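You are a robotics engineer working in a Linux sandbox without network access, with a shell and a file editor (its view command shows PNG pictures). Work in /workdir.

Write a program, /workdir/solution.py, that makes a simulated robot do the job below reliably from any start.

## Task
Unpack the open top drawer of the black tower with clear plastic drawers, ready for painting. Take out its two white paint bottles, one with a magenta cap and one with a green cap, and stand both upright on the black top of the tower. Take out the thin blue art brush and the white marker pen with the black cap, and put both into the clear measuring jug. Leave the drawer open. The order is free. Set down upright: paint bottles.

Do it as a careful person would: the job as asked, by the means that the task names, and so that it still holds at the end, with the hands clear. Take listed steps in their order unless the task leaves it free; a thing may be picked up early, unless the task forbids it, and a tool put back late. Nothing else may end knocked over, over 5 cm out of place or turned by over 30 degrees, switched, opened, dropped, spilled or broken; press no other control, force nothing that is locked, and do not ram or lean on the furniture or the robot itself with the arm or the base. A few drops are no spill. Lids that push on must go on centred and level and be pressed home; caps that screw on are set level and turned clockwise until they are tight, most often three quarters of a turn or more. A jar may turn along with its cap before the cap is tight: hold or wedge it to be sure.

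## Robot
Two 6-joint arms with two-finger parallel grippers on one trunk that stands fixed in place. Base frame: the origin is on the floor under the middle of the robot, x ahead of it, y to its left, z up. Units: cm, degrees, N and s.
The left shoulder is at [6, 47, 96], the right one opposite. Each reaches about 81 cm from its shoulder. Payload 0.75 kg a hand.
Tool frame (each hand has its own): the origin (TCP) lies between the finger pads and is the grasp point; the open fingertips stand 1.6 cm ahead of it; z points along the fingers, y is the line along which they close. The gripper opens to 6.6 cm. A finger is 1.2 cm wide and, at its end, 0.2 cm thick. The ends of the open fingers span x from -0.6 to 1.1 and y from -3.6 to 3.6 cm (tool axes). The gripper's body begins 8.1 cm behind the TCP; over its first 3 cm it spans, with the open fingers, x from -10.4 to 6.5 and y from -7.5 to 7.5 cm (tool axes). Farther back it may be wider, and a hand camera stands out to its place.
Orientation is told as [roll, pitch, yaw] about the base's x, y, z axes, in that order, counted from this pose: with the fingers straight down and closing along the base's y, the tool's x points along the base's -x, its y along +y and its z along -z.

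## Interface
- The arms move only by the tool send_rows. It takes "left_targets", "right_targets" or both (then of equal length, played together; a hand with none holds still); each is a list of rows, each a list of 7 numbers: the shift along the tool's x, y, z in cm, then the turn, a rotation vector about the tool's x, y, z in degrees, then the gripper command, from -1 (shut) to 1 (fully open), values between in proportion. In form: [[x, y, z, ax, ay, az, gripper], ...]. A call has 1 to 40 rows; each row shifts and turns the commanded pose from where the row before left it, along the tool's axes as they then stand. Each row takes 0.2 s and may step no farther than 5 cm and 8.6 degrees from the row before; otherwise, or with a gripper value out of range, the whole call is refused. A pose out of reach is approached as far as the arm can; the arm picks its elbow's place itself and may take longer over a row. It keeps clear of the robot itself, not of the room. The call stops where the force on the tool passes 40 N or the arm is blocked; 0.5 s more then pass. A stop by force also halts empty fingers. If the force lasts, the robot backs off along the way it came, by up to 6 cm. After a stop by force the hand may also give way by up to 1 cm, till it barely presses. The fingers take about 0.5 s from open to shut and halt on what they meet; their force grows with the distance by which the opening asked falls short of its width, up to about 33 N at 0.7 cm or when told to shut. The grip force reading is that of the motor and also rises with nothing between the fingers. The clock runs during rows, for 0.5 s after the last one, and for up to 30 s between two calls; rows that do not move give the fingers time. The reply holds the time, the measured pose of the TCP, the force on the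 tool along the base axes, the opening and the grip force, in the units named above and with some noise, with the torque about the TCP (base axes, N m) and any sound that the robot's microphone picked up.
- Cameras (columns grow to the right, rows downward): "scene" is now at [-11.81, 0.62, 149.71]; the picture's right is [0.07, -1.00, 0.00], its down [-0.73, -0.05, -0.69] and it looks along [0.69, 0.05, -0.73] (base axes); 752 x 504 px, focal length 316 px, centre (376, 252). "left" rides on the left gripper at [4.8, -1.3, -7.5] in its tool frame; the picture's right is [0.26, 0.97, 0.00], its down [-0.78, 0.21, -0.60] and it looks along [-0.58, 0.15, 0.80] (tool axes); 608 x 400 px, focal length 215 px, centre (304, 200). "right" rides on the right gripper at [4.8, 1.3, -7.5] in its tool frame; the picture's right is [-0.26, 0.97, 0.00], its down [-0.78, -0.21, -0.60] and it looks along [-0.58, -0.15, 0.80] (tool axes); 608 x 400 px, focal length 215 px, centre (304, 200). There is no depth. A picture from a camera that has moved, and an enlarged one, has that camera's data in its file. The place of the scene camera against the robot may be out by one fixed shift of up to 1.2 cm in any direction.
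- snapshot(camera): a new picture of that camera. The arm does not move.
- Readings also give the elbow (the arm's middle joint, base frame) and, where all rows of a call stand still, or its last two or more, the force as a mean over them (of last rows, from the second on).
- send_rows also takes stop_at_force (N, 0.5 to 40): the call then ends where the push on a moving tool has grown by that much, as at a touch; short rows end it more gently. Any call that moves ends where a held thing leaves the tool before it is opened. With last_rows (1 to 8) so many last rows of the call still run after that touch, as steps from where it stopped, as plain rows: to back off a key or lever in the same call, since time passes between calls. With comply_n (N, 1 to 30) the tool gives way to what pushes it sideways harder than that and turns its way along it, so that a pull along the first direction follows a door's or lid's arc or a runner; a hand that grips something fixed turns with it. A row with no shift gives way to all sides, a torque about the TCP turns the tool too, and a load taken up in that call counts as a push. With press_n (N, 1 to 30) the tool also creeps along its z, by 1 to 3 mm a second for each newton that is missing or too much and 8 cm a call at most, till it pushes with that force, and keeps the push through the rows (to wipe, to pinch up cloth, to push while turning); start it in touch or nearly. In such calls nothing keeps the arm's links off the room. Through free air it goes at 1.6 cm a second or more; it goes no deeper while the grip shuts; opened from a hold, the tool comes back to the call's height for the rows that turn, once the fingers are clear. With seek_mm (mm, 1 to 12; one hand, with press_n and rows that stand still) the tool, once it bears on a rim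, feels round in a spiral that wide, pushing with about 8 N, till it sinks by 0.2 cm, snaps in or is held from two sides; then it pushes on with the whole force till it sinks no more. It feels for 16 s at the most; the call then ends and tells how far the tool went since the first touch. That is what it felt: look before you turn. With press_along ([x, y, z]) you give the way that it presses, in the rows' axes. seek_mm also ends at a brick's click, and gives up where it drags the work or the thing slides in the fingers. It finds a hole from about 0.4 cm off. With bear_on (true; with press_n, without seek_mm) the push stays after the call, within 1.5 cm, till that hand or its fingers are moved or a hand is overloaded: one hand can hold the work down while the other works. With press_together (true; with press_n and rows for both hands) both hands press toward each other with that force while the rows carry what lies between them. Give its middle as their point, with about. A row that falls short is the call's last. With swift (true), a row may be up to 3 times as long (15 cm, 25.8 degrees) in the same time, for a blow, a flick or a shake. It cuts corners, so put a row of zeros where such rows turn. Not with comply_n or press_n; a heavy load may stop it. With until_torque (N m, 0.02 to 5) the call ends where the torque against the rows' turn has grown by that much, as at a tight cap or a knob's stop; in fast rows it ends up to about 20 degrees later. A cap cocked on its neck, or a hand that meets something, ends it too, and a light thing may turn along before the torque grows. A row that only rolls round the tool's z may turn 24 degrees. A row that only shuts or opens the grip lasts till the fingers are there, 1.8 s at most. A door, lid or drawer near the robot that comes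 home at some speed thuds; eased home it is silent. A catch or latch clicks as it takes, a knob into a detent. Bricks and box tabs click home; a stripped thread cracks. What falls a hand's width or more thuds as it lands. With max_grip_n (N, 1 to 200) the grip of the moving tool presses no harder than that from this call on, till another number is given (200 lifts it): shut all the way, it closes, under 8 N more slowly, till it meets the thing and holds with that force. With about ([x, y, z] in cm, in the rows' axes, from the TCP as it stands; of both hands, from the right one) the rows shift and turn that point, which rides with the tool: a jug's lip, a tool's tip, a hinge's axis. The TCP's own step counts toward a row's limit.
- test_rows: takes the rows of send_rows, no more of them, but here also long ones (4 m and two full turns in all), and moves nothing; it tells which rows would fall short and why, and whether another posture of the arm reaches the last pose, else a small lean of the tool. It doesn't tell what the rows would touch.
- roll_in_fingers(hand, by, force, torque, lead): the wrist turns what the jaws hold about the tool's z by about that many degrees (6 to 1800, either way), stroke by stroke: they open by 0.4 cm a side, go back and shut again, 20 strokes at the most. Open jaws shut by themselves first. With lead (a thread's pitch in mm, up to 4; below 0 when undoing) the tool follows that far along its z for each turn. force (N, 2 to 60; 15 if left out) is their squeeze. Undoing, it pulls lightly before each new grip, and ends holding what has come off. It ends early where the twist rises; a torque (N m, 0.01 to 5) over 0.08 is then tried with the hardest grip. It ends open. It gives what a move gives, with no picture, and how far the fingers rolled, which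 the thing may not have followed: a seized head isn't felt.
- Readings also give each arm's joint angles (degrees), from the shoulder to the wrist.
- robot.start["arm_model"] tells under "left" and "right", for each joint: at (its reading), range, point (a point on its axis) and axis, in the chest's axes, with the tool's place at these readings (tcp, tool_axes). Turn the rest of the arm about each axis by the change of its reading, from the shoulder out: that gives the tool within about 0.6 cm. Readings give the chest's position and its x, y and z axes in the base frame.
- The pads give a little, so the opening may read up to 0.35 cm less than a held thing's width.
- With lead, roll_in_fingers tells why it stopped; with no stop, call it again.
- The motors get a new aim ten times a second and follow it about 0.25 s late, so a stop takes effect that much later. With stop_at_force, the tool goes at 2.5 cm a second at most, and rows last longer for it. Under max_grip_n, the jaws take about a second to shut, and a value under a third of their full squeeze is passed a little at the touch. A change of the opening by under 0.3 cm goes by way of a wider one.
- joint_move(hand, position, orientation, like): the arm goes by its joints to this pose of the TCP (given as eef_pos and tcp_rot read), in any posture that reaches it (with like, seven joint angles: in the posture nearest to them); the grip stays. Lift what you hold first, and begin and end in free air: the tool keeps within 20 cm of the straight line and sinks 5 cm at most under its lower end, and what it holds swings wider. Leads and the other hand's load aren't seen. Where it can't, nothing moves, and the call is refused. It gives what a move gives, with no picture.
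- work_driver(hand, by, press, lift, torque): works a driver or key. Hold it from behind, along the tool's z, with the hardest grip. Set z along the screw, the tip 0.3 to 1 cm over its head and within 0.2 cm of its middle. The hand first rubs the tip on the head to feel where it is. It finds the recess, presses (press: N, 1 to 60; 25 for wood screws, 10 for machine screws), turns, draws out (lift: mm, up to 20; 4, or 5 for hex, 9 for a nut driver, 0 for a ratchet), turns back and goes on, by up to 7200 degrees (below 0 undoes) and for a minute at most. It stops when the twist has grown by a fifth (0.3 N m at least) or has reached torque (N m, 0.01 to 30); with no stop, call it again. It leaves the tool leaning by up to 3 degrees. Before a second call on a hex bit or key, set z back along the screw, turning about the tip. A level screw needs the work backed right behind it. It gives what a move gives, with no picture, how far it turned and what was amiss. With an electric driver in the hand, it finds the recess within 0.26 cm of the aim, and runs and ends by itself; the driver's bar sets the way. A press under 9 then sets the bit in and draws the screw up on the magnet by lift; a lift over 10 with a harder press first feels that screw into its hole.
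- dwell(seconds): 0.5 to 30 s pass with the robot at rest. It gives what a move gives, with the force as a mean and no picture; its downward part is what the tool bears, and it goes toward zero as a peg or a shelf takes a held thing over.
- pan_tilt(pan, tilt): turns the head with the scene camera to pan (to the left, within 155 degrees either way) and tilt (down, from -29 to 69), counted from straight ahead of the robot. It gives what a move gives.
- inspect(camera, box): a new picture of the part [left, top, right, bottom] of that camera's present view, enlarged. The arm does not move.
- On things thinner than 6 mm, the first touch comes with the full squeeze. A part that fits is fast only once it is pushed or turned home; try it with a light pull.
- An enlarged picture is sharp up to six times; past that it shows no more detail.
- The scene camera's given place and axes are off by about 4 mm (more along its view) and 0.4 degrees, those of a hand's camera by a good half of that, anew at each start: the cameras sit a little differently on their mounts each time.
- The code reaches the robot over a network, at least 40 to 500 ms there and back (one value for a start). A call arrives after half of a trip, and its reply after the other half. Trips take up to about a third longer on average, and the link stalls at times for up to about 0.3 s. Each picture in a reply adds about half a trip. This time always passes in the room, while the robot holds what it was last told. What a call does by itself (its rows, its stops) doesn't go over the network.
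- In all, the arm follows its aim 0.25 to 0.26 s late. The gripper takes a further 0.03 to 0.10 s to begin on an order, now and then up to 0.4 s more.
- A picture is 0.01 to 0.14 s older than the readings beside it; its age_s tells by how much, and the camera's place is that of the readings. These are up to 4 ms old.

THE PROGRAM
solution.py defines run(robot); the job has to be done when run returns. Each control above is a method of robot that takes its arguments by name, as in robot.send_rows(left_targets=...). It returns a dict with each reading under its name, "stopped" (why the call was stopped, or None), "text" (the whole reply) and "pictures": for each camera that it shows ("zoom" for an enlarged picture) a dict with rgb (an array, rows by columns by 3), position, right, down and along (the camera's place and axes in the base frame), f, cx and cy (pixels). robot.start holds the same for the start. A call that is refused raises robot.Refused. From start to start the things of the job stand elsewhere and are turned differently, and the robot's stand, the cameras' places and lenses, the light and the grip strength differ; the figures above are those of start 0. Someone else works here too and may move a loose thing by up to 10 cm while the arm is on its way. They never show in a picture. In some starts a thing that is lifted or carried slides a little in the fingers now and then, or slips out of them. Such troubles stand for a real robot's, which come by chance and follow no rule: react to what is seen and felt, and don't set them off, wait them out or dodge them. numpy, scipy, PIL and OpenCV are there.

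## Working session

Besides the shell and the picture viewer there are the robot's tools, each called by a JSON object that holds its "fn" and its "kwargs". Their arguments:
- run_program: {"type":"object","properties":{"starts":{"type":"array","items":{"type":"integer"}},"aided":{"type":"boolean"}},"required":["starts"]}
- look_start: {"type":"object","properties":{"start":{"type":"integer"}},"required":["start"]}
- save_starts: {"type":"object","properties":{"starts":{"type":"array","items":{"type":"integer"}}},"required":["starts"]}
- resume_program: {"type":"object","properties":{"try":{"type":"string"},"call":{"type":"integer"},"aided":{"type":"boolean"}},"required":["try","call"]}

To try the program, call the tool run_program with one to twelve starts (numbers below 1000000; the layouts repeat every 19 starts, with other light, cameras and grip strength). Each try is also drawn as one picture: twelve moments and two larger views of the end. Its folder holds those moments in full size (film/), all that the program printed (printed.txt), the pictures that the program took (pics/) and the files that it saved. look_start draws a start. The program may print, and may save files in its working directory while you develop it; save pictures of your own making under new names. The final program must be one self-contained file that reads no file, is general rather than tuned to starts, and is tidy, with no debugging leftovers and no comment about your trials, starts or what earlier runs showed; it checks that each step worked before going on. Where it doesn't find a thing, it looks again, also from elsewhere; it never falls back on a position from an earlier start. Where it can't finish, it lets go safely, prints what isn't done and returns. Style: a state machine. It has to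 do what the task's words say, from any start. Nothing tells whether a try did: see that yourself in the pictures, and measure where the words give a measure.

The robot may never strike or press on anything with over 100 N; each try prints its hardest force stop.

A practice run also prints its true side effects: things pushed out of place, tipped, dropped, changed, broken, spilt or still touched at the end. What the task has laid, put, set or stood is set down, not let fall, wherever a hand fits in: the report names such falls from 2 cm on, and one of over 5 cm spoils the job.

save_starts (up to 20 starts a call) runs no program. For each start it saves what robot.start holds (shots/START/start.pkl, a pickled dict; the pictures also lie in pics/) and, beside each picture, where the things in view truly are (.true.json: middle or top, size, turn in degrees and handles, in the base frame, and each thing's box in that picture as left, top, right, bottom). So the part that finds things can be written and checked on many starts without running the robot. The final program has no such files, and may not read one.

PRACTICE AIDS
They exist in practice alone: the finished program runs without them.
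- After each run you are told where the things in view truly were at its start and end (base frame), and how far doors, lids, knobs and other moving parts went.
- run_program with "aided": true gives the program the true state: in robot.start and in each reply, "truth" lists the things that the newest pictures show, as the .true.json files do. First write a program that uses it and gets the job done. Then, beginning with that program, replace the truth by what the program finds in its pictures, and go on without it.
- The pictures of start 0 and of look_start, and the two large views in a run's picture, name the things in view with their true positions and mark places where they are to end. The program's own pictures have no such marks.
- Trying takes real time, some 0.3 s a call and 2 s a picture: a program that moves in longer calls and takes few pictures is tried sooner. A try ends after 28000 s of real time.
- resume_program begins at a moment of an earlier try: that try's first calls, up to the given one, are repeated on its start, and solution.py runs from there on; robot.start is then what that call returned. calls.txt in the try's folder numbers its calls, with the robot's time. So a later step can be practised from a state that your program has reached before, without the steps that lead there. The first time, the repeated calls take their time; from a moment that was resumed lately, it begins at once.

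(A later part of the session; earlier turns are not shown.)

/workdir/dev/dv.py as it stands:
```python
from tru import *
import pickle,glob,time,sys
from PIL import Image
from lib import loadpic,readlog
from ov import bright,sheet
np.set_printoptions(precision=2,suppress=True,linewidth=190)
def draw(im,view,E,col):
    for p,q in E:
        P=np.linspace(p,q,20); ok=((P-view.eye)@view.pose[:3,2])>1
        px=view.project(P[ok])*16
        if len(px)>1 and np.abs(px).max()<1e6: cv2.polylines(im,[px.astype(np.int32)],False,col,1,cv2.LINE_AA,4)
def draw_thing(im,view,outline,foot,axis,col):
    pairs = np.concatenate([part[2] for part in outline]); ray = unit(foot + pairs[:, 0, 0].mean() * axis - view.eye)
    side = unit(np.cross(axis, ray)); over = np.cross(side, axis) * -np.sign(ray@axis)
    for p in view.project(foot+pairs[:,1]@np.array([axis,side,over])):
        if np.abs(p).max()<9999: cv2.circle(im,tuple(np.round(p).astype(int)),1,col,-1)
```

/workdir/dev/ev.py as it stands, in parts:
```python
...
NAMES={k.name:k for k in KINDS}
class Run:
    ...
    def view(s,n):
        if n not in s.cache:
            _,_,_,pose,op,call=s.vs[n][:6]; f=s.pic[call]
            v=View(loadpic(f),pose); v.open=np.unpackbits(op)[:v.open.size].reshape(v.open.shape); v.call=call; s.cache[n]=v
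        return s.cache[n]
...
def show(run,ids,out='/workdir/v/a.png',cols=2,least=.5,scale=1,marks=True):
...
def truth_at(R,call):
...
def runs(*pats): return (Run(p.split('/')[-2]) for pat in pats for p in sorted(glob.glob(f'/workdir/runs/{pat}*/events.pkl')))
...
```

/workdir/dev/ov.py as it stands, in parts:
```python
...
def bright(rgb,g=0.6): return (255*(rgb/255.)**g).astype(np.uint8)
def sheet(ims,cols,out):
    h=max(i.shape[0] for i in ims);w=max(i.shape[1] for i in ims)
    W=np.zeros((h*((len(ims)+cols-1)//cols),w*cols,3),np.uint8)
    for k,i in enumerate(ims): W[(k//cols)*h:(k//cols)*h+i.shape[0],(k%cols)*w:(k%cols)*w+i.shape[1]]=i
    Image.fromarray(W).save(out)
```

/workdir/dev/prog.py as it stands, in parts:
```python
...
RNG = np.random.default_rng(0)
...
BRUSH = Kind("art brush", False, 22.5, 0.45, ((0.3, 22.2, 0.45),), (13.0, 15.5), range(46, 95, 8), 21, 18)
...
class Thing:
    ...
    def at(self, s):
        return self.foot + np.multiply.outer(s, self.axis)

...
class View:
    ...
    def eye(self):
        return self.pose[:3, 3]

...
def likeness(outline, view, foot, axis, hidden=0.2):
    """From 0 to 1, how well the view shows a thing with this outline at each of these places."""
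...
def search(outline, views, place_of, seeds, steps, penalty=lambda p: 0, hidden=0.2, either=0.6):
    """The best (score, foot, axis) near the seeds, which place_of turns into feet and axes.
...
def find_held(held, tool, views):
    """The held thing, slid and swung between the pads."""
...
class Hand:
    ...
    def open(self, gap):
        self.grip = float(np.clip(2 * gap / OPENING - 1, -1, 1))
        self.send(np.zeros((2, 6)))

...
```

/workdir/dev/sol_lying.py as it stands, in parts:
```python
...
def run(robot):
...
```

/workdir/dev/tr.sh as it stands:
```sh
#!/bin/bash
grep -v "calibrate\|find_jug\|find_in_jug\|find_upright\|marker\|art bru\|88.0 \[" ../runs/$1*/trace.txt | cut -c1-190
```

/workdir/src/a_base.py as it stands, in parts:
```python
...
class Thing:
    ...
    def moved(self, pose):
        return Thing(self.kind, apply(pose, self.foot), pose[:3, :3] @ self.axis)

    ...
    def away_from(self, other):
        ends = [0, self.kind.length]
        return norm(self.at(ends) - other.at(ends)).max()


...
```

{"fn": "run_program", "kwargs": {"starts": [0,2,3,1], "aided": true}}

```text
start 0: the program ran to its end; ended at 561 s after 172 calls; force stops 0; side effects: paint pink tipped; picture: runs/029_start0/film.png
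truly, at the start (base frame, cm): magenta paint bottle middle [37.8, 4.4, 73.9], turned -125.0 degrees; plastic drawer tower top top [66.0, -2.3, 88.0], turned -135.0 degrees; sea green paint bottle middle [47.9, 33.7, 73.9], turned 80.0 degrees; art brush middle [50.1, 23.3, 67.0], turned 133.0 degrees; measuring jug middle [63.2, 10.8, 95.2], turned -33.0 degrees; marker pen middle [34.7, 20.5, 67.5], turned 135.0 degrees; lid middle [47.9, 33.7, 80.8], turned 80.0 degrees
truly, at the end (base frame, cm): magenta paint bottle middle [52.3, -2.2, 90.6], turned -135.0 degrees; plastic drawer tower top top [66.0, -2.3, 88.0], turned -135.0 degrees; sea green paint bottle middle [55.3, 6.0, 95.4], turned -25.0 degrees; art brush middle [46.3, 19.6, 66.9], turned 136.0 degrees; measuring jug middle [63.2, 10.9, 95.2], turned -34.0 degrees; marker pen middle [35.0, 20.2, 67.5], turned 135.0 degrees; lid middle [55.3, 6.0, 102.2], turned -25.0 degrees; tower's top drawer middle [45.9, 17.8, 72.9], slid to 27.58 (shut 0.0, open 30.4); lid middle [57.2, -7.1, 90.6], turned -135.0 degrees; marker cap middle [31.5, 16.5, 67.5], turned 135.0 degrees
truly, parts that move: tower's top drawer slides from 0 (shut) to 304 (open) mm: 280 at the start, 275.8 to 280.1 on the way, 275.8 at the end; tower's second drawer slides from 0 (shut) to 304 (open) mm: 0 at the start, 0 to 0 on the way, 0 at the end
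spoil (19.856492795370883, -14.2) 2.4003441497326903 [[-150.76   -0.04    3.      2.64]] [13.19]
take_aim: the magenta paint bottle is not where it was
take_aim: the magenta paint bottle is not where it was
take_aim: the magenta paint bottle is not where it was
take_aim: the magenta paint bottle is not where it was
take_aim: the magenta paint bottle is not where it was
take_aim: the magenta paint bottle is not where it was
take_aim: the magenta paint bottle is not where it was
take_aim: the magenta paint bottle is not where it was
spoil (25.381027138250232, 14.2) 1.82067515873382 [[-42.99  -1.47  -1.18   1.61]] [7.05]
Not done: magenta paint bottle, marker pen, art brush

start 2: the program ran to its end; ended at 453 s after 150 calls; force stops 0; side effects: none; picture: runs/029_start2/film.png
truly, at the start (base frame, cm): magenta paint bottle middle [42.9, 5.9, 73.9], turned -29.0 degrees; plastic drawer tower top top [66.0, -2.3, 88.0], turned -135.0 degrees; sea green paint bottle middle [42.4, 35.3, 73.9], turned 2.0 degrees; art brush middle [54.0, 14.2, 67.0], turned 108.0 degrees; measuring jug middle [50.4, 0.2, 95.2], turned -121.0 degrees; marker pen middle [34.7, 20.5, 67.5], turned 135.0 degrees; lid middle [42.4, 35.3, 80.8], turned 2.0 degrees
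truly, at the end (base frame, cm): magenta paint bottle middle [63.6, 12.2, 95.4], turned -72.0 degrees; plastic drawer tower top top [66.0, -2.3, 88.0], turned -135.0 degrees; sea green paint bottle middle [44.2, -2.2, 95.4], turned -154.0 degrees; art brush middle [52.5, 14.7, 67.0], turned 105.0 degrees; measuring jug middle [55.2, -2.4, 95.2], turned -119.0 degrees; marker pen middle [34.6, 20.6, 67.5], turned 135.0 degrees; lid middle [63.6, 12.2, 102.2], turned -72.0 degrees; lid middle [44.2, -2.2, 102.2], turned -154.0 degrees; tower's top drawer middle [45.5, 18.2, 72.9], slid to 28.15 (shut 0.0, open 30.4)
truly, parts that move: tower's top drawer slides from 0 (shut) to 304 (open) mm: 280 at the start, 280 to 300.4 on the way, 281.5 at the end; tower's second drawer slides from 0 (shut) to 304 (open) mm: 0 at the start, 0 to 0 on the way, 0 at the end; tower's third drawer slides from 0 (shut) to 304 (open) mm: 0 at the start, 0 to 0 on the way, 0 at the end
spoil (np.float64(13.600000000000001), -2.3721866465698795) 92.08363187596638 [[152.89   1.26  -0.69   2.39]] [6.93]
Not done: marker pen, art brush

start 3: the program ran to its end; ended at 470 s after 162 calls; force stops 0; side effects: none; picture: runs/029_start3/film.png
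truly, at the start (base frame, cm): magenta paint bottle middle [37.5, 12.2, 73.9], turned 127.0 degrees; plastic drawer tower top top [66.0, -2.3, 88.0], turned -135.0 degrees; sea green paint bottle middle [44.0, 35.8, 73.9], turned 176.0 degrees; art brush middle [53.3, 16.5, 67.0], turned -13.0 degrees; measuring jug middle [56.9, 4.3, 95.2], turned -139.0 degrees; marker pen middle [34.7, 20.5, 67.5], turned 135.0 degrees; lid middle [37.5, 12.2, 80.8], turned 127.0 degrees
truly, at the end (base frame, cm): magenta paint bottle middle [65.9, 17.1, 95.4], turned -176.0 degrees; plastic drawer tower top top [66.0, -2.3, 88.0], turned -135.0 degrees; sea green paint bottle middle [45.9, -2.6, 95.4], turned 81.0 degrees; art brush middle [53.1, 16.8, 67.0], turned -15.0 degrees; measuring jug middle [56.9, 4.3, 95.2], turned -139.0 degrees; marker pen middle [41.8, 19.0, 67.5], turned -117.0 degrees; lid middle [45.9, -2.6, 102.2], turned 81.0 degrees; lid middle [65.9, 17.1, 102.2], turned -176.0 degrees; tower's top drawer middle [45.4, 18.3, 72.9], slid to 28.29 (shut 0.0, open 30.4); marker cap middle [46.3, 16.8, 67.4], turned -117.0 degrees
truly, parts that move: tower's top drawer slides from 0 (shut) to 304 (open) mm: 280 at the start, 280 to 298.8 on the way, 282.9 at the end; tower's second drawer slides from 0 (shut) to 304 (open) mm: 0 at the start, 0 to 0 on the way, 0 at the end
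spoil (np.float64(43.400000000000006), 6.407014035229102) 268.6431202307559 [[-44.38  -1.87   1.58   5.89]] [13.79]
spoil (19.284208485137757, -14.2) 1.5854217501778993 [[-129.71   -0.1     0.57    2.49]] [11.34]
Not done: marker pen, art brush

start 1: the program ran to its end; ended at 191 s after 69 calls; force stops 0; side effects: none; picture: runs/029_start1/film.png
truly, at the start (base frame, cm): magenta paint bottle middle [44.2, -28.7, 73.9], turned -67.0 degrees; plastic drawer tower top top [55.0, -48.3, 88.0], turned -180.0 degrees; sea green paint bottle middle [63.0, -22.3, 73.9], turned -117.0 degrees; art brush middle [55.5, -19.8, 67.0], turned 90.0 degrees; measuring jug middle [47.1, -41.8, 95.2], turned 9.0 degrees; marker pen middle [49.1, -10.0, 67.5], turned 90.0 degrees; lid middle [44.2, -28.7, 80.8], turned -67.0 degrees
truly, at the end (base frame, cm): magenta paint bottle middle [67.3, -36.8, 95.4], turned 17.0 degrees; plastic drawer tower top top [55.0, -48.3, 88.0], turned -180.0 degrees; sea green paint bottle middle [43.6, -60.1, 95.4], turned -143.0 degrees; art brush middle [55.5, -19.8, 67.0], turned 90.0 degrees; measuring jug middle [47.1, -41.8, 95.2], turned 9.0 degrees; marker pen middle [49.1, -10.0, 67.5], turned 90.0 degrees; lid middle [43.6, -60.1, 102.2], turned -143.0 degrees; lid middle [67.3, -36.8, 102.2], turned 17.0 degrees
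truly, parts that move: tower's top drawer slides from 0 (shut) to 304 (open) mm: 280 at the start, 280 to 280 on the way, 280 at the end; tower's second drawer slides from 0 (shut) to 304 (open) mm: 0 at the start, 0 to 0 on the way, 0 at the end
Not done: marker pen, art brush
```

```bash
cd /workdir/dev; ./tr.sh 029_start0 | sed -n '/spoil/,$p' | head -90; grep "find_jug" ../runs/029_start2/trace.txt | cut -c1-100
```

```text
[19] PRINT spoil (19.856492795370883, -14.2) 2.4003441497326903 [[-150.76   -0.04    3.      2.64]] [13.19]
[24]    end carry tcp [29.07 -7.23 77.15] q [-45.3  46.  109.9 114.8  54.6  96.6] gap 5.38 front 47.2 cpu 9.4
[24] == survey magenta paint bottle
[29]    find_lying magenta 66.5 [4, 5] 0.93 [ 16.74 -13.52  69.1 ] [0.9  0.43 0.  ]
[29]    find_lying green p 66.5 [4, 5] 0.51 [33.76 -1.6  69.1 ] [-0.07 -1.    0.  ]
[29]    end survey tcp [ 45.05  -4.68 106.17] q [-16.1  -6.7  99.2 -14.   82.   43.7] gap 6.55 front 47.2 cpu 4.2
[29] == approach magenta paint bottle
[29]    best_grasp [ 1.    6.   63.    0.68  0.13  3.4  -0.65] cost 4.4
[31]    end approach tcp [24.06 -9.67 74.82] q [-31.2  46.3  85.5  25.3  27.7 151.3] gap 6.55 front 47.2 cpu 3.2
[31] == take_aim magenta paint bottle
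[32]    find_near magenta [6] 0.86 [ 16.73 -13.03  69.24] [0.91 0.42 0.  ]
[32]    end take_aim tcp [23.98 -9.51 74.89] q [-31.2  46.3  85.5  25.3  27.7 151.3] gap 6.55 front 47.2 cpu 0.3
[32] == take magenta paint bottle
[36]    end take tcp [ 22.5  -10.78  71.77] q [-30.4  52.9  79.3  26.6  26.9 151.4] gap 4.74 front 47.2 cpu 0.0 held [5.37 0.   2.54] [-0.89 -0.   -0.45]
[36] == carry magenta paint bottle
[36]    best_put [  0.77   0.77 -22.61  -0.71   1.     0.37] cost 1.2
[37]    end carry tcp [24.77 11.62 94.71] q [-30.7  31.7  87.1 -67.2  69.3 104.7] gap 4.55 front 47.2 cpu 1.7 held [5.37 0.   2.54] [-0.89 -0.   -0.45]
[37] == check_load magenta paint bottle
[39]    find_held magenta [7, 8] 0.44 [24.06 14.13 89.46] [ 0.15 -0.48  0.86]
[39]    end check_load tcp [24.79 11.56 94.6 ] q [-30.7  31.7  87.1 -67.2  69.3 104.7] gap 4.55 front 47.2 cpu 0.9 held [ 3.3  -0.03  4.76] [-0.53 -0.   -0.85]
[39] == carry magenta paint bottle
[39]    best_put [0.9  0.65 0.45 0.6  0.11 1.03] cost 3.6
[40]    end carry tcp [23.57 10.69 97.06] q [-40.3  28.1  71.8 -23.6  67.7  59.7] gap 4.46 front 47.2 cpu 1.2 held [ 3.3  -0.03  4.76] [-0.53 -0.   -0.85]
[40] == check_load magenta paint bottle
[42]    find_held magenta [9, 10] 0.50 [24.1  10.3  91.34] [ 0.01 -0.04  1.  ]
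[42]    end check_load tcp [23.53 10.64 97.01] q [-40.3  28.1  71.8 -23.6  67.7  59.7] gap 4.46 front 47.2 cpu 0.9 held [ 3.22 -0.01  4.72] [-0.43 -0.01 -0.9 ]
[42] == carry magenta paint bottle
[42]    best_put [ 0.98  0.61  1.03 -0.14 -0.57  2.9 ] cost 8.6
[43]    end carry tcp [14.79  9.76 97.19] q [-47.3  43.4  44.1   2.2  69.2  -2.3] gap 4.46 front 47.2 cpu 0.9 held [ 3.22 -0.01  4.72] [-0.43 -0.01 -0.9 ]
[43] == check_load magenta paint bottle
[45]    find_held magenta [11, 12] 0.51 [15.62  9.83 91.67] [ 0.02 -0.    1.  ]
[45]    end check_load tcp [14.9   9.79 97.19] q [-47.3  43.4  44.1   2.2  69.2  -2.3] gap 4.46 front 47.2 cpu 0.7 held [3.01 0.02 4.69] [-0.41 -0.01 -0.91]
[45] == set_down magenta paint bottle
[49]    touch True from 96.41 to 95.64 tips 93.95 foot [15.78  9.86 90.13]
[52]    end set_down tcp [ 16.6    9.76 101.57] q [-47.2  41.   39.6   1.8  77.7  -1.7] gap 6.6 front 47.2 cpu 0.0
[52] == survey magenta paint bottle
[55]    find_lying magenta 66.5 [13, 14] 0.30 [ 22.81 -14.22  69.1 ] [1.   0.04 0.  ]
[55]    find_lying green p 66.5 [13, 14] 0.54 [44.61 -7.91 69.1 ] [-0.77 -0.64  0.  ]
[55]    end survey tcp [ 44.24  -0.76 108.15] q [-26.6  -8.4  96.5  -6.6  83.7  27.9] gap 6.6 front 47.2 cpu 4.0
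[55] == approach magenta paint bottle
[55]    best_grasp [ 0.    6.   15.    0.22  0.52  2.26  0.82] cost inf
[55]    best_detour [  1.     2.5  131.92   0.85  -0.14   3.4    0.18] cost 9.9
[57]    end approach tcp [17.54 10.02 95.82] q [-50.   27.5  80.5  16.4  33.6 -10.6] gap 6.6 front 47.2 cpu 11.9
[57] == take_aim magenta paint bottle
[58]    find_near magenta [15] 0.19 [18.13  8.93 88.23] [-1.    0.01  0.  ]
[58]    end take_aim tcp [17.66 10.04 95.69] q [-50.   27.5  80.5  16.4  33.6 -10.6] gap 6.6 front 47.2 cpu 0.3
[58] PRINT take_aim: the magenta paint bottle is not where it was
[58] == recover magenta paint bottle
[58]    end recover tcp [17.66 10.04 95.69] q [-50.   27.5  80.5  16.4  33.6 -10.6] gap 6.6 front 47.2 cpu 0.0
[58] == survey magenta paint bottle
[61]    find_lying magenta 66.5 [16, 17] 0.29 [ 22.7  -14.37  69.1 ] [1.   0.03 0.  ]
[61]    find_lying green p 66.5 [16, 17] 0.52 [ 45.72 -10.04  69.1 ] [-0.86 -0.51  0.  ]
[61]    end survey tcp [ 43.41  -1.18 108.03] q [-26.4  -6.2  94.3  -6.3  84.4  28.4] gap 6.6 front 47.2 cpu 4.3
[61] == approach magenta paint bottle
[61]    best_grasp [ 0.    6.   15.    0.42 -0.23  1.59  0.42] cost inf
[61]    best_detour [  1.     2.5  131.42   0.55  -0.11   3.4    0.13] cost 8.7
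[63]    end approach tcp [17.58  9.93 95.63] q [-49.4  27.7  80.1  13.5  33.9  -7.7] gap 6.6 front 47.2 cpu 11.5
[63] == take_aim magenta paint bottle
[64]    find_near magenta [18] 0.21 [18.1   8.96 88.03] [-1.    0.03  0.  ]
[64]    end take_aim tcp [17.66  9.96 95.51] q [-49.4  27.7  80.1  13.5  33.9  -7.7] gap 6.6 front 47.2 cpu 0.2
[64] PRINT take_aim: the magenta paint bottle is not where it was
[64] == recover magenta paint bottle
[64]    end recover tcp [17.66  9.96 95.51] q [-49.4  27.7  80.1  13.5  33.9  -7.7] gap 6.6 front 47.2 cpu 0.0
[64] == survey magenta paint bottle
[67]    find_lying magenta 66.5 [19, 20] 0.32 [32.88 -1.34 69.1 ] [ 0.01 -1.    0.  ]
[67]    find_lying green p 66.5 [19, 20] 0.63 [32.64 -2.21 69.1 ] [ 0.04 -1.    0.  ]
[67]    end survey tcp [ 44.82  -2.97 108.87] q [-20.8  -7.2  94.1 -10.   87.   35.2] gap 6.6 front 47.2 cpu 4.3
[67] == approach magenta paint bottle
[67]    best_grasp [ 0.    6.   15.    0.13 -0.57  1.38  0.91] cost inf
[67]    best_detour [  1.     2.5  131.27   0.53  -0.09   3.4   -0.5 ] cost 8.6
[69]    end approach tcp [17.3   9.57 95.55] q [-48.6  28.2  79.4  11.   33.7  -6. ] gap 6.6 front 47.2 cpu 11.5
[69] == take_aim magenta paint bottle
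[70]    find_near magenta [21] 0.19 [18.03  9.5  88.12] [-1.   -0.01  0.  ]
[70]    end take_aim tcp [17.35  9.59 95.46] q [-48.6  28.2  79.4  11.   33.7  -6. ] gap 6.6 front 47.2 cpu 0.3
[70] PRINT take_aim: the magenta paint bottle is not where it was
[70] == recover magenta paint bottle
[70]    end recover tcp [17.35  9.59 95.46] q [-48.6  28.2  79.4  11.   33.7  -6. ] gap 6.6 front 47.2 cpu 0.0
[70] == survey magenta paint bottle
[73]    find_lying magenta 66.5 [22, 23] 0.29 [ 22.46 -13.52  69.1 ] [ 1.   -0.03  0.  ]
[73]    find_lying green p 66.5 [22, 23] 0.40 [36.03  4.34 69.1 ] [ 0.1  -0.99  0.  ]
[73]    end survey tcp [ 43.     6.03 112.09] q [-44.1  -6.   85.8   4.8  93.3   2.2] gap 6.6 front 47.2 cpu 4.0
[73] == approach magenta paint bottle
[73]    best_grasp [ 0.    6.   15.    0.62 -0.65  2.81  0.47] cost inf
[73]    best_detour [  1.     2.5  131.32   0.27  -0.01   3.4   -0.74] cost 8.4
[75]    end approach tcp [16.88  9.56 95.46] q [-47.5  29.1  77.8   4.9  34.5  -2.7] gap 6.6 front 47.2 cpu 10.7
[75] == take_aim magenta paint bottle
[76]    find_near magenta [24] 0.20 [18.26  9.16 87.87] [-1.    0.04  0.  ]
[76]    end take_aim tcp [16.96  9.6  95.34] q [-47.5  29.1  77.8   4.9  34.5  -2.7] gap 6.6 front 47.2 cpu 0.3
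[76] PRINT take_aim: the magenta paint bottle is not where it was
[76] == recover magenta paint bottle
[1]    find_jug jug [0] 0.96 [13.04  7.75 88.  ] [np.int64(104)]
[11]    find_jug jug [1, 2] 0.91 [13.06  7.76 88.  ] [np.int64(104)]
[30]    find_jug jug [4, 5] 0.68 [ 7.83  6.37 88.  ] [np.int64(104)]
[44]    find_jug jug [6, 7] 0.78 [ 7.85  6.36 88.  ] [np.int64(104)]
[68]    find_jug jug [9, 10] 0.78 [ 7.85  6.37 88.  ] [np.int64(104)]
[82]    find_jug jug [12, 13] 0.72 [ 7.9   6.34 88.  ] [np.int64(104)]
[85]    find_jug jug [14, 15] 0.70 [ 7.89  6.38 88.  ] [np.int64(104)]
[98]    find_jug jug [16, 17] 0.80 [ 7.9   6.33 88.  ] [np.int64(104)]
[111]    find_jug jug [18, 19] 0.79 [ 7.86  6.37 88.  ] [np.int64(104)]
[122]    find_jug jug [21, 22] 0.73 [ 7.96  6.31 88.  ] [np.int64(104)]
[125]    find_jug jug [23, 24] 0.33 [ 8.1   6.68 88.  ] [np.int64(102)]
[138]    find_jug jug [25, 26] 0.69 [ 7.8   6.27 88.  ] [np.int64(104)]
[150]    find_jug jug [27, 28] 0.65 [ 7.68  6.23 88.  ] [np.int64(104)]
```

```bash
cd /workdir/dev; python3 - <<'E'
from ev import *
show('029_start0',[6,7,9,8,10,12,11,15],cols=3,least=.3,scale=.8)
R=Run('029_start0')
for c in (32,38,39,41,42,44,45,54): 
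    t=truth_at(R,c)[0][MAGENTA]; print(c,t.n,t.foot,t.axis,t.sure)
E
```

```text
32 32 [ 16.84 -12.87  69.1 ] [0.92 0.4  0.  ] True
38 38 [24.13 13.08 88.46] [-0.17  0.12  0.98] True
39 39 [24.13 13.08 88.46] [-0.17  0.12  0.98] True
41 41 [24.77  9.16 90.97] [-0.49  0.51  0.71] True
42 42 [24.62  9.02 90.97] [-0.48  0.52  0.71] True
44 44 [17.03  9.69 91.24] [-0.75 -0.01  0.66] True
45 45 [17.03  9.69 91.24] [-0.75 -0.01  0.66] True
54 54 [ 9.76  9.62 83.2 ] [0. 0. 1.] False
```

View /workdir/v/a.png

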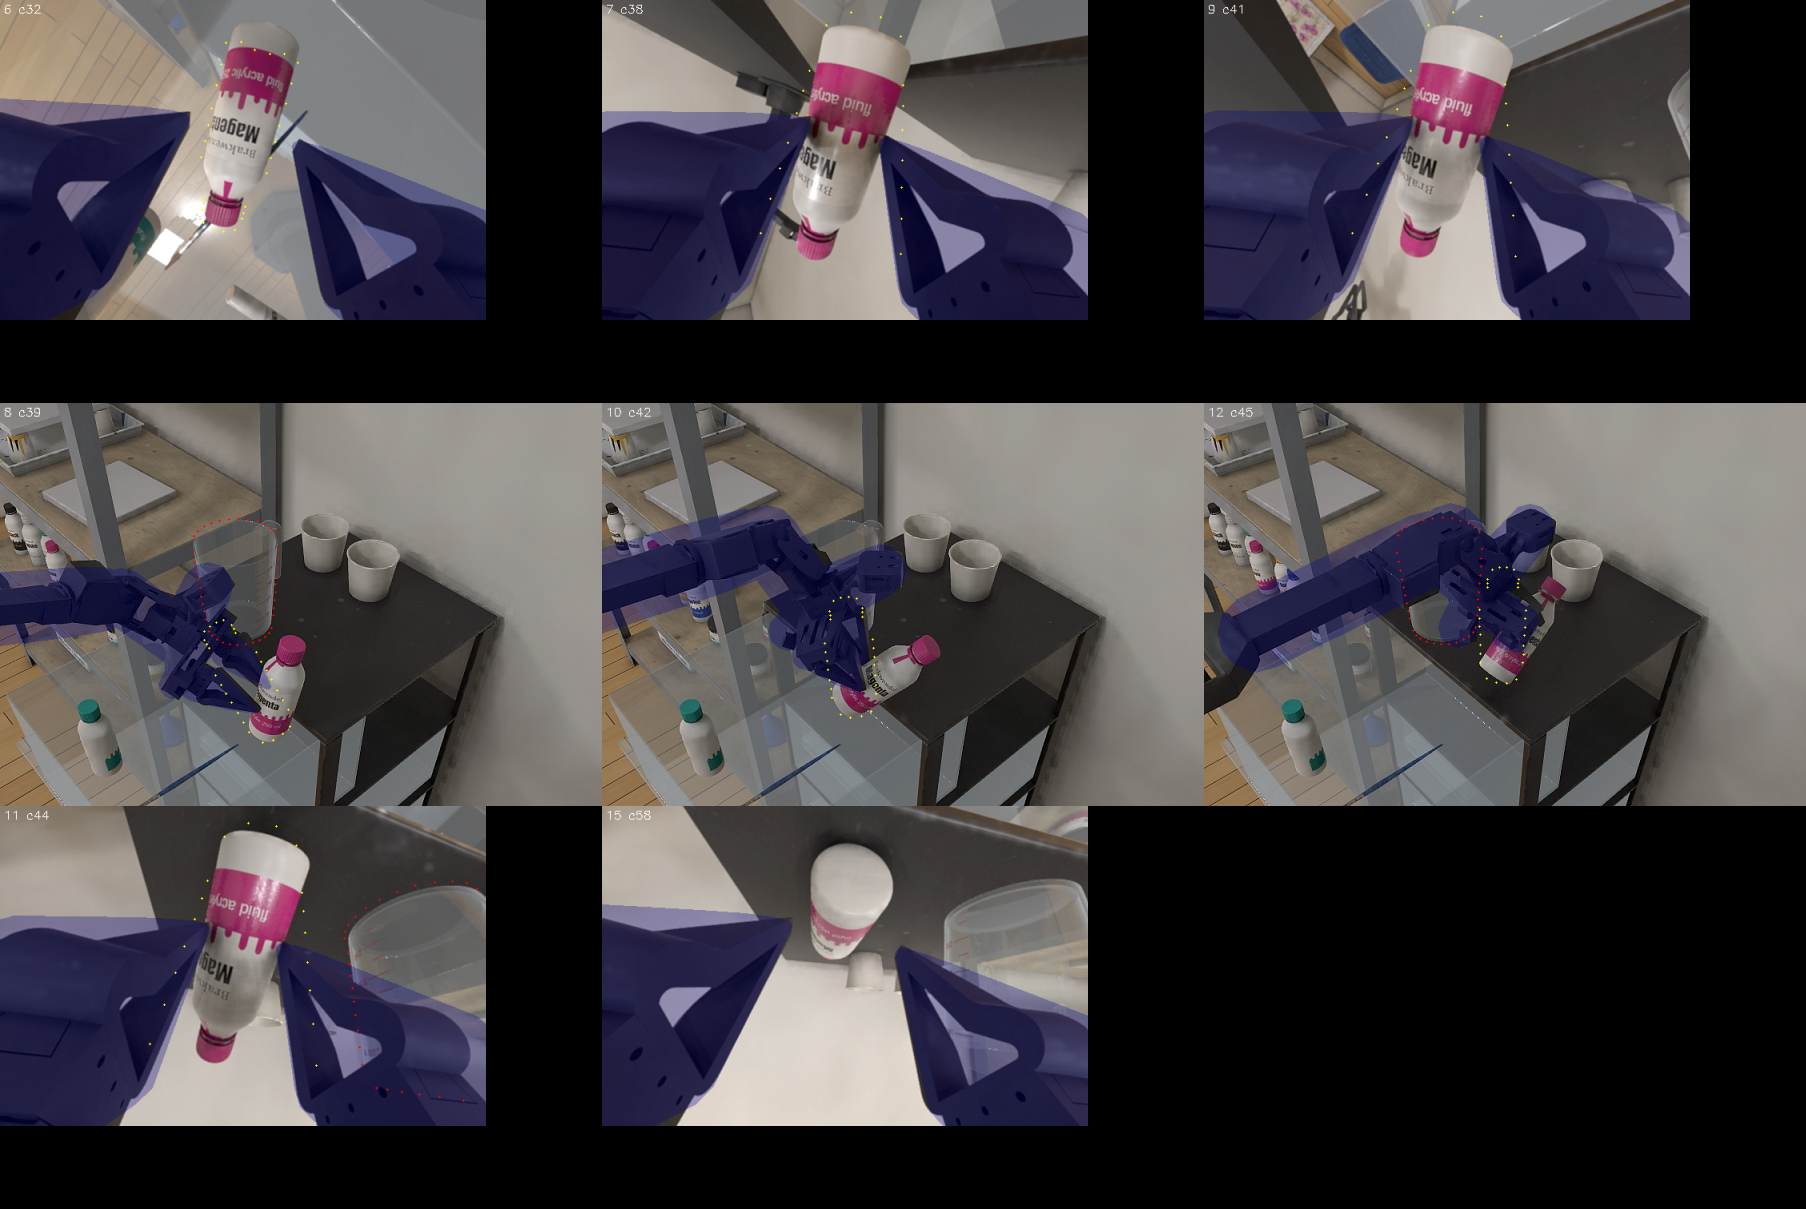

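```bash
cd /workdir/dev; python3 - <<'E'
from ev import *
R=Run('029_start0')
st=[e for e in R.ev if e[1]=='state' and e[2]=='carry' and e[0]==37][0]
held=Thing(MAGENTA,*st[7]); tool=st[8]; print(held.moved(tool))
t=truth_at(R,39)[0][MAGENTA]; print(t.moved(inv(tool)))
vs=[R.view(7),R.view(8)]
for v in vs:
    print([likeness([ (a,1,c)],v,t.foot[None],t.axis[None],.45) for a,b,c in OUTLINES[MAGENTA]], likeness(OUTLINES[MAGENTA],v,t.foot[None],t.axis[None],.45))
for _ in range(3): print(find_held(held,tool,vs))
for v in vs: print(find_held(held,tool,[v]), find_held(t.moved(inv(tool)),tool,[v]))
ims=[]
for v in vs:
    im=bright(v.rgb,.8); draw_thing(im,v,OUTLINES[MAGENTA],t.foot,t.axis,(255,255,0)); h=held.moved(tool); draw_thing(im,v,OUTLINES[MAGENTA],h.foot,h.axis,(0,255,255)); ims.append(im)
sheet(ims,2,'/workdir/v/a.png')
E
grep calibrate ../runs/029_start0/trace.txt | head -12
```

```text
Thing(kind=Kind(name='magenta paint bottle', bottle=True, length=15.2, rest=2.6, hull=((1.6, 9.9, 2.75), (12.5, 14.1, 1.85)), grip=(14.3,), angles=range(15, 96, 8), spin=50, swing=0), foot=array([25.49, 11.63, 88.82]), axis=array([-0.11, -0.03,  0.99]))
Thing(kind=Kind(name='magenta paint bottle', bottle=True, length=15.2, rest=2.6, hull=((1.6, 9.9, 2.75), (12.5, 14.1, 1.85)), grip=(14.3,), angles=range(15, 96, 8), spin=50, swing=0), foot=array([4.72, 0.53, 4.38]), axis=array([-0.95, -0.02, -0.3 ]))
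[array([0.22], dtype=float32), array([0.23], dtype=float32), array([0.57], dtype=float32)] [0.21]
[array([0.99], dtype=float32), array([0.54], dtype=float32), array([0.82], dtype=float32)] [0.83]
(np.float64(0.5897457544432393), array([24.79, 12.48, 88.94]), array([-0.21,  0.19,  0.96]))
(np.float64(0.5308473324149449), array([26.21, 10.19, 89.75]), array([-0.3 ,  0.35,  0.89]))
(np.float64(0.5286833011934999), array([26.27, 10.11, 89.82]), array([-0.31,  0.35,  0.88]))
(np.float64(0.4625475840202017), array([24.07, 14.04, 89.42]), array([ 0.12, -0.43,  0.89])) (np.float64(0.7687218897296247), array([23.58, 14.17, 88.69]), array([-0.13,  0.09,  0.99]))
(np.float64(0.5887454852401913), array([26.82,  9.17, 89.97]), array([-0.35,  0.41,  0.84])) (np.float64(0.9108795233202802), array([24.16, 13.04, 88.55]), array([-0.17,  0.14,  0.97]))
[3]    calibrate 26.3 [ 0.26 -0.38 -0.27  1.2  -2.17 -0.99]
[5]    calibrate 21.7 [ 0.16 -0.61 -0.36 -0.06  3.74  0.07]
[8]    calibrate 24.8 [-0.13  0.29  0.05  0.14 -0.37  0.49]
[10]    calibrate 28.8 [ 0.1   0.06 -0.04 -0.16 -0.13 -0.11]
[14]    calibrate 5.1 [-0.13  0.03 -0.03 -0.21  0.06  0.16]
[28]    calibrate 25.8 [ 0.02  0.01  0.03  0.11  0.   -0.12]
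[32]    calibrate 5.8 [ 0.04  0.17 -0.07 -0.18 -0.14  0.08]
[38]    calibrate 7.6 [ 0.13  0.03 -0.    0.11  0.06 -0.14]
[41]    calibrate 6.9 [ 0.03  0.07  0.03 -0.35 -0.19 -0.02]
[44]    calibrate 7.3 [ 0.1  -0.03 -0.05 -0.07  0.28 -0.12]
[54]    calibrate 28.8 [-0.07 -0.07 -0.03  0.31 -0.02  0.17]
[58]    calibrate 7.0 [ 0.17 -0.04  0.02 -0.24  0.47 -0.1 ]
```

```bash
cd /workdir/dev; cat > t_held2.py <<'E'
from ev import *
S={}
for R in runs(*sys.argv[1:]):
    if R.run.startswith(('024_start213','025_start213')): continue
    prev=None
    for e in R.ev:
        if e[1]=='state': prev=e
        if e[1]=='find' and e[2]=='find_held' and prev[7]:
            k=NAMES[e[3]]; t=truth_at(R,e[0])[0].get(k)
            if t is None or t.n<e[0]-1: continue
            f=Thing(k,*e[5][1:]); p=Thing(k,*prev[7]).moved(prev[8])
            if k is BRUSH:
                c=[t,t.other]; c+=[Thing(k,x.at(k.length),-x.axis) for x in c]; t=min(c,key=lambda x:min(x.away_from(f),x.away_from(p)))
            elif not t.sure: continue
            S.setdefault('bottle' if k.bottle else k.name,[]).append((e[5][0],f.away_from(t),p.away_from(t),f.away_from(p),R.run,e[0],e[4]))
for k,v in S.items():
    a=np.array([x[:4] for x in v]); print(k,len(v),'score',np.percentile(a[:,0],[0,2,10,25,50]),'err',np.percentile(a[:,1],[50,90,98,100]),'change',np.percentile(a[:,3],[50,90,98,100]))
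    for x in v:
        if x[1]>2.2 or x[3]>2.5 or x[2]>2.5: print('   %.2f err %.1f prior err %.1f change %.1f'%x[:4],*x[4:])
pickle.dump(S,open('/tmp/held2.pkl','wb'))
E
python3 t_held2.py 013 017 021 022 023 024 025 026 027 029
```

```text
bottle 336 score [0.44 0.49 0.52 0.55 0.58] err [ 0.58  0.99  1.62 11.76] change [0.5  0.96 1.43 5.19]
   0.44 err 9.4 prior err 4.4 change 5.2 029_start0 39 [7, 8]
   0.50 err 11.2 prior err 9.7 change 1.7 029_start0 42 [9, 10]
   0.51 err 11.8 prior err 11.5 change 0.3 029_start0 45 [11, 12]
marker pen 245 score [0.39 0.46 0.49 0.51 0.55] err [0.62 1.08 1.46 4.6 ] change [0.56 1.18 1.82 3.81]
   0.39 err 4.6 prior err 1.1 change 3.8 023_start200 86 [18, 19]
   0.54 err 0.5 prior err 2.9 change 2.8 027_start240 114 [32, 33]
art brush 236 score [0.43 0.49 0.53 0.56 0.62] err [0.91 1.46 1.93 6.24] change [0.52 1.36 3.24 9.44]
   0.58 err 4.1 prior err 4.0 change 0.9 013_start18 138 [33, 34]
   0.59 err 1.2 prior err 3.8 change 3.2 013_start18 141 [35, 36]
   0.53 err 0.7 prior err 5.6 change 5.4 013_start26 119 [30, 31]
   0.43 err 1.0 prior err 8.5 change 9.4 017_start55 123 [31, 32]
   0.56 err 1.5 prior err 7.9 change 8.4 017_start55 126 [33, 34]
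   0.50 err 3.4 prior err 1.0 change 3.3 024_start216 120 [27, 28]
   0.67 err 1.4 prior err 3.4 change 2.7 024_start216 123 [29, 30]
   0.52 err 1.6 prior err 1.3 change 2.7 024_start219 178 [38, 39]
   0.49 err 6.1 prior err 5.9 change 0.2 024_start221 159 [32, 33]
   0.43 err 6.2 prior err 5.2 change 1.1 024_start221 162 [34, 35]
   0.52 err 1.2 prior err 5.3 change 6.3 024_start221 165 [36, 37]
```

```bash
cd /workdir/dev; cat > t_held3.py <<'E'
from ev import *
import prog
def near2(count,mode):
    def search_near(outline, views, place_of, steps):
        def penalty(p): return 0.035 * np.log1p((p / steps) ** 2 / 12).sum(1)
        if mode==0:
            seeds = 2.5 * RNG.normal(size=(2 * count, len(steps))) * RNG.uniform(0, 1, (2 * count, 1))
            far_off = np.eye(len(steps))[RNG.integers(len(steps), size=count)] * RNG.uniform(-16, 16, (count, 1))
            seeds[::2] = 0.3 * seeds[::2] + far_off
        else:
            shape=(2*count,len(steps))
            seeds = 2.5 * RNG.normal(size=shape) * RNG.uniform(0, 1, (2 * count, 1))
            seeds[::2] = 0.3 * seeds[::2] + RNG.uniform(-16, 16, (count,len(steps))) * (RNG.uniform(size=(count,len(steps)))<mode*np.where(steps>=np.where(np.arange(len(steps))<3,.3,2),1,.15))
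        return search(outline, views, place_of, seeds * steps, steps, penalty, hidden=0.45, either=0)
    return search_near
cases=[('029_start0',39),('029_start0',42),('024_start221',159),('024_start221',162),('013_start18',138),('024_start216',120),('023_start200',86),('017_start55',123),('017_start55',126),('024_start221',165)]
D=[]
for run,c in cases:
    R=Run(run); prev=None
    for e in R.ev:
        if e[1]=='state': prev=e
        if e[1]=='find' and e[2]=='find_held' and e[0]==c: break
    k=NAMES[e[3]]; t=truth_at(R,c)[0][k]; ts=[t]
    if k is BRUSH: ts=[t,t.other]; ts+=[Thing(k,x.at(k.length),-x.axis) for x in ts]
    D.append((Thing(k,*prev[7]),prev[8],[R.view(i) for i in e[4]],ts))
for count,mode in ((3000,0),(12000,0),(3000,.55),(12000,.55)):
    prog.search_near=near2(count,mode); t0=time.time(); print(count,mode)
    for (h,tool,vs,ts),c in zip(D,cases):
        r=[prog.find_held(h,tool,vs) for _ in range(5)]
        print('  ',c,' '.join('%.2f/%.1f'%(x[0],min(Thing(h.kind,*x[1:]).away_from(t) for t in ts)) for x in r),flush=True)
    print('   s each',(time.time()-t0)/50)
E
python3 t_held3.py
```

```text
3000 0
   ('029_start0', 39) 0.59/1.0 0.53/3.8 0.53/3.9 0.44/9.4 0.52/4.5
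   ('029_start0', 42) 0.49/11.2 0.49/11.3 0.49/11.2 0.49/11.2 0.49/11.2
   ('024_start221', 159) 0.48/6.2 0.48/6.1 0.48/6.2 0.48/6.0 0.48/6.1
   ('024_start221', 162) 0.42/5.2 0.42/5.2 0.48/0.8 0.51/0.7 0.51/0.7
   ('013_start18', 138) 0.58/3.0 0.58/2.9 0.58/3.0 0.58/2.9 0.58/3.1
   ('024_start216', 120) 0.50/2.6 0.50/3.1 0.49/4.2 0.50/3.4 0.50/3.3
   ('023_start200', 86) 0.39/4.2 0.39/4.3 0.40/4.9 0.39/4.2 0.39/4.2
   ('017_start55', 123) 0.25/8.7 0.25/8.5 0.25/8.6 0.25/8.5 0.25/8.6
   ('017_start55', 126) 0.59/1.0 0.59/1.0 0.59/1.0 0.59/1.0 0.59/1.0
   ('024_start221', 165) 0.52/1.3 0.52/1.3 0.52/1.3 0.52/1.1 0.52/1.3
   s each 0.24773307800292968
12000 0
   ('029_start0', 39) 0.53/3.9 0.53/5.2 0.53/5.2 0.53/4.5 0.55/2.4
   ('029_start0', 42) 0.49/11.2 0.49/11.4 0.49/11.2 0.49/11.2 0.49/11.2
   ('024_start221', 159) 0.48/6.1 0.48/6.1 0.48/6.1 0.48/6.1 0.48/6.1
   ('024_start221', 162) 0.42/5.3 0.51/0.8 0.51/0.8 0.51/0.7 0.51/0.7
   ('013_start18', 138) 0.58/2.8 0.58/3.2 0.58/2.9 0.58/3.1 0.58/3.1
   ('024_start216', 120) 0.50/2.7 0.50/2.6 0.50/2.9 0.50/2.5 0.51/3.4
   ('023_start200', 86) 0.39/4.4 0.39/4.3 0.39/4.4 0.39/4.3 0.39/4.4
   ('017_start55', 123) 0.41/1.0 0.41/1.0 0.41/1.0 0.41/1.0 0.25/8.6
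   ('017_start55', 126) 0.59/0.9 0.60/1.0 0.59/1.0 0.59/1.0 0.60/0.9
   ('024_start221', 165) 0.52/1.3 0.52/1.2 0.52/1.2 0.52/1.3 0.52/1.2
   s each 0.6780094528198242
3000 0.55
   ('029_start0', 39) 0.68/0.4 0.59/1.8 0.56/2.8 0.68/0.4 0.59/1.7
   ('029_start0', 42) 0.49/11.1 0.49/11.2 0.49/11.2 0.49/11.2 0.49/11.2
   ('024_start221', 159) 0.48/6.0 0.48/6.1 0.48/6.0 0.48/6.0 0.48/6.1
   ('024_start221', 162) 0.42/5.2 0.42/5.1 0.42/5.2 0.51/0.8 0.42/5.2
   ('013_start18', 138) 0.58/2.8 0.58/3.0 0.58/2.9 0.58/3.1 0.58/3.1
   ('024_start216', 120) 0.50/3.0 0.50/3.7 0.50/2.6 0.50/3.7 0.50/3.1
   ('023_start200', 86) 0.39/4.3 0.42/3.4 0.39/4.3 0.42/2.6 0.40/4.0
   ('017_start55', 123) 0.37/2.0 0.38/1.8 0.41/1.0 0.42/1.0 0.36/2.9
   ('017_start55', 126) 0.58/1.1 0.60/0.9 0.57/1.8 0.59/0.9 0.60/0.9
   ('024_start221', 165) 0.52/1.3 0.52/1.3 0.52/1.3 0.52/1.3 0.52/1.2
   s each 0.2110297155380249
12000 0.55
   ('029_start0', 39) 0.59/1.3 0.68/0.4 0.57/2.5 0.68/0.4 0.68/0.4
   ('029_start0', 42) 0.63/0.4 0.49/11.1 0.49/11.2 0.49/11.1 0.49/11.2
   ('024_start221', 159) 0.48/6.1 0.48/6.1 0.48/6.0 0.48/6.0 0.48/6.0
   ('024_start221', 162) 0.51/0.8 0.51/0.7 0.49/0.9 0.51/0.6 0.51/0.7
   ('013_start18', 138) 0.58/3.0 0.58/2.9 0.58/3.1 0.58/3.0 0.58/3.0
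   ('024_start216', 120) 0.50/3.5 0.50/3.7 0.50/2.6 0.49/3.5 0.50/3.3
   ('023_start200', 86) 0.41/2.5 0.42/3.3 0.39/4.2 0.42/3.4 0.41/2.4
   ('017_start55', 123) 0.41/1.0 0.41/1.0 0.41/1.0 0.38/1.7 0.40/1.0
   ('017_start55', 126) 0.57/1.8 0.60/1.0 0.59/0.9 0.59/1.0 0.59/1.0
   ('024_start221', 165) 0.52/1.3 0.52/1.2 0.52/1.2 0.52/1.1 0.52/1.4
   s each 0.6553489446640015
```

```bash
cd /workdir/dev; for s in 2 3; do ./tr.sh 029_start$s | sed -n '/spoil/,$p' | grep "best_\|PRINT\|find_near\|find_held\|touch\|end take\|slide_d\|lay_d" | cut -c1-210; done; grep -h "touch.*foot" ../runs/02[1-7]*/trace.txt | grep -v "from [67]" | sed 's/.*foot \[//; s/\]//' | awk '$3>80{print $3}' | sort -n | awk '{a[NR]=$1} END{print NR,a[1],a[2],a[3],a[int(NR*.05)],a[int(NR*.5)],a[int(NR*.95)],a[NR-2],a[NR-1],a[NR]}'
```

```text
[19] PRINT spoil (np.float64(13.600000000000001), -2.3721866465698795) 92.08363187596638 [[152.89   1.26  -0.69   2.39]] [6.93]
[30]    best_grasp [ 1.    6.   71.    0.46 -0.81  3.25 -0.58] cost 57.7
[30] == slide_drawer magenta paint bottle
[40]    end slide_drawer tcp [ 43.68 -17.88  91.83] q [-6.7 17.5 94.7 -2.7 68.3 38.3] gap 4.41 front 49.3 cpu 1.2
[44]    best_grasp [ 1.    6.   71.    0.92 -0.75  2.04  0.17] cost 49.3
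[44]    best_detour [  0.    14.37 101.13   0.16  -1.     1.47   0.26] cost 28.4
[47]    find_near magenta [8] 0.93 [14.07 -9.92 69.17] [-0.02  1.    0.  ]
[47]    end take_aim tcp [17.85  3.71 74.52] q [ -35.7   50.4   91.2 -121.9   20.1   35.9] gap 4.61 front 49.25 cpu 0.3
[54]    end take tcp [14.11  4.35 72.3 ] q [ -36.7   58.5   78.4 -108.9   18.6   22.4] gap 2.74 front 49.25 cpu 0.1 held [-14.03  -0.    -2.35] [ 0.98 -0.    0.19]
[54] == lay_down magenta paint bottle
[56]    end lay_down tcp [32.84  9.91 70.65] q [-28.1  57.5  85.7 -54.5  68.9  41.9] gap 2.74 front 49.25 cpu 1.0 held [-14.03  -0.    -2.35] [ 0.98 -0.    0.19]
[61]    touch True from 70.65 to 69.33 tips 67.10 foot [18.78  6.5  69.4 ]
[68]    best_grasp [ 1.    8.   71.    0.16 -0.41  3.4   0.76] cost 1.6
[72]    find_near magenta [11] 0.82 [18.67  7.19 69.15] [0.98 0.21 0.  ]
[72]    end take_aim tcp [28.01  7.16 75.34] q [ -37.4   38.2  102.1  -45.8   25.9 -151. ] gap 6.6 front 48.35 cpu 0.3
[79]    end take tcp [26.36  8.67 72.27] q [ -39.2   44.6   97.   -49.1   25.  -147.9] gap 4.96 front 48.35 cpu 0.1 held [ 7.32 -0.    2.73] [-0.95 -0.   -0.33]
[79]    best_put [  0.74  -0.54 -23.31  -0.7   -0.02   1.27] cost 1.4
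[82]    find_held magenta [12, 13] 0.59 [ 24.95 -11.41  88.68] [-0.11 -0.17  0.98]
[82]    best_put [  0.74  -0.55 -23.28  -0.9    0.08   0.89] cost 1.4
[85]    find_held magenta [14, 15] 0.77 [11.44 -9.03 92.02] [0.04 0.02 1.  ]
[91]    touch True from 98.82 to 96.26 tips 95.28 foot [11.67 -8.82 87.92]
[98] == slide_drawer magenta paint bottle
[107]    end slide_drawer tcp [ 43.67 -18.02  92.09] q [-6.9 17.7 93.9 -2.  69.  37.2] gap 4.37 front 49.3 cpu 1.2
[111]    best_grasp [ 1.   14.3  47.    0.24 -0.89  2.66  0.63] cost 6.7
[115]    find_near green p [20] 0.50 [45.41 -9.87 66.46] [0. 0. 1.]
[115]    end take_aim tcp [41.96 -8.75 86.15] q [ -31.3   42.1   77.2   22.7  102.8 -151.4] gap 5.76 front 49.2 cpu 0.3
[119]    end take tcp [45.48 -9.87 83.25] q [ -29.1   40.4   87.5   24.    94.6 -153.7] gap 2.79 front 49.2 cpu 0.0 held [10.45  0.    9.73] [-0.73 -0.   -0.68]
[119]    best_put [ 0.94  0.94 14.03  1.   -0.62  1.78] cost 4.6
[122]    find_held green p [21, 22] 0.60 [25.64  3.37 90.43] [-0.13 -0.02  0.99]
[122]    best_put [ 0.95  0.95 15.18  0.35 -0.91  0.95] cost 4.4
[125]    find_held green p [23, 24] 0.61 [14.71 14.99 91.81] [0.04 0.01 1.  ]
[131]    touch True from 104.91 to 102.47 tips 100.99 foot [14.85 15.13 88.  ]
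[138] == slide_drawer green paint bottle
[146]    end slide_drawer tcp [ 41.28 -17.9   91.76] q [-9.4 22.6 86.9 -0.8 73.3 34.7] gap 4.38 front 47.2 cpu 0.9
[19] PRINT spoil (np.float64(43.400000000000006), 6.407014035229102) 268.6431202307559 [[-44.38  -1.87   1.58   5.89]] [13.79]
[28]    best_grasp [ 1.    6.   79.    0.87 -0.53  3.17  0.73] cost 4.3
[31]    find_near magenta [6] 0.72 [41.14 14.64 68.94] [ 0.11 -0.99  0.  ]
[31]    end take_aim tcp [38.41  8.29 75.52] q [-39.6  44.   89.2 -14.9  71.7 -86.8] gap 6.58 front 47.2 cpu 0.3
[38]    end take tcp [41.5   8.48 72.51] q [-39.2  43.9  97.8 -16.2  62.9 -85.7] gap 5.0 front 47.2 cpu 0.1 held [ 5.91 -0.    1.66] [-0.98 -0.   -0.19]
[38]    best_put [  0.86  -0.86 -22.15  -0.6   -0.18   2.93] cost 2.2
[41]    find_held magenta [7, 8] 0.62 [ 26.97 -10.29  87.78] [-0.27 -0.46  0.85]
[41]    best_put [  0.86  -0.86 -21.07   0.64  -0.09   0.  ] cost 2.4
[44]    find_held magenta [9, 10] 0.69 [ 13.48 -13.62  91.51] [0.02 0.01 1.  ]
[50]    touch True from 96.90 to 94.44 tips 93.64 foot [ 13.56 -13.66  88.12]
[56]    best_grasp [ 1.   14.3  47.    0.85 -0.82  2.63  0.2 ] cost 4.6
[60]    find_near green p [13] 0.51 [ 43.29 -11.33  66.2 ] [0. 0. 1.]
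[60]    end take_aim tcp [39.74 -9.39 86.  ] q [ -33.5   41.3   78.8   26.2   95.  -142.9] gap 5.69 front 47.25 cpu 0.3
[65]    end take tcp [ 43.49 -11.43  82.89] q [ -30.4   39.6   89.6   28.3   86.  -146.1] gap 2.63 front 47.25 cpu 0.0 held [10.52  0.    9.79] [-0.73 -0.   -0.68]
[65] PRINT spoil (19.284208485137757, -14.2) 1.5854217501778993 [[-129.71   -0.1     0.57    2.49]] [11.34]
[75]    best_grasp [ 1.    8.   63.    0.32  0.72  1.2   0.63] cost 20.4
[75] == slide_drawer green paint bottle
[83]    end slide_drawer tcp [ 43.51 -17.92  92.07] q [-6.6 15.6 96.8 -4.5 63.9 37.2] gap 4.42 front 49.3 cpu 1.1
[87]    best_grasp [ 1.    8.   55.    0.73  0.73  1.2  -0.37] cost 19.4
[87]    best_detour [ 1.   14.4  63.63  0.3   0.84  1.76  0.08] cost 13.6
[91]    find_near green p [18] 0.82 [ 13.42 -14.35  68.98] [1.   0.02 0.  ]
[91]    end take_aim tcp [ 30.05 -10.77  74.19] q [-34.4  42.3 110.3 102.3  29.8 100.9] gap 4.88 front 49.050000000000004 cpu 0.2
[98]    end take tcp [ 28.09 -13.57  71.93] q [-31.   48.3 102.9 104.3  27.9 102.8] gap 2.75 front 49.050000000000004 cpu 0.1 held [12.95 -0.    6.68] [-0.9  -0.   -0.44]
[98] == lay_down green paint bottle
[100]    end lay_down tcp [34.13 -5.72 70.35] q [-46.2  50.8 102.3  67.3  48.7  99.4] gap 2.75 front 49.050000000000004 cpu 0.8 held [12.95 -0.    6.68] [-0.9  -0.   -0.44]
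[105]    touch True from 70.35 to 69.07 tips 66.89 foot [ 21.51 -12.99  68.86]
[112] == slide_drawer green paint bottle
[120]    end slide_drawer tcp [ 43.69 -17.89  92.07] q [-6.7 15.5 97.  -4.2 64.3 36.8] gap 4.33 front 49.3 cpu 1.1
[124]    best_grasp [ 1.    8.   71.    0.    0.22  3.4   1.  ] cost 3.7
[127]    find_near green p [23] 0.62 [ 22.36 -13.62  69.01] [0.85 0.52 0.  ]
[127]    end take_aim tcp [29.39 -8.11 75.49] q [-31.8  39.1  97.1  25.1  29.8 139.3] gap 6.56 front 49.1 cpu 0.3
[132]    end take tcp [28.94 -9.43 72.1 ] q [-30.7  44.9  94.1  28.8  27.5 136.7] gap 4.85 front 49.1 cpu 0.0 held [7.27 0.   2.65] [-0.95 -0.   -0.33]
[132]    best_put [ 0.93  0.93 43.02  0.79  0.55  0.39] cost 3.4
[135]    find_held green p [24, 25] 0.70 [28.13  5.75 87.82] [-0.56  0.28  0.78]
[135]    best_put [ 0.92  0.92 42.24 -0.73  0.64  2.87] cost 3.2
[138]    find_held green p [26, 27] 0.56 [15.28 15.35 91.97] [-0.03 -0.03  1.  ]
[144]    touch True from 98.42 to 95.93 tips 95.05 foot [14.48 14.68 88.05]
[150] == slide_drawer green paint bottle
[158]    end slide_drawer tcp [38.61 17.99 91.9 ] q [-59.   13.8  99.5  -4.3  66.  -15.4] gap 4.37 front 47.2 cpu 0.8
114 86.9 87.17 87.26 87.53 88.22 88.61 88.67 88.74 90.08
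```

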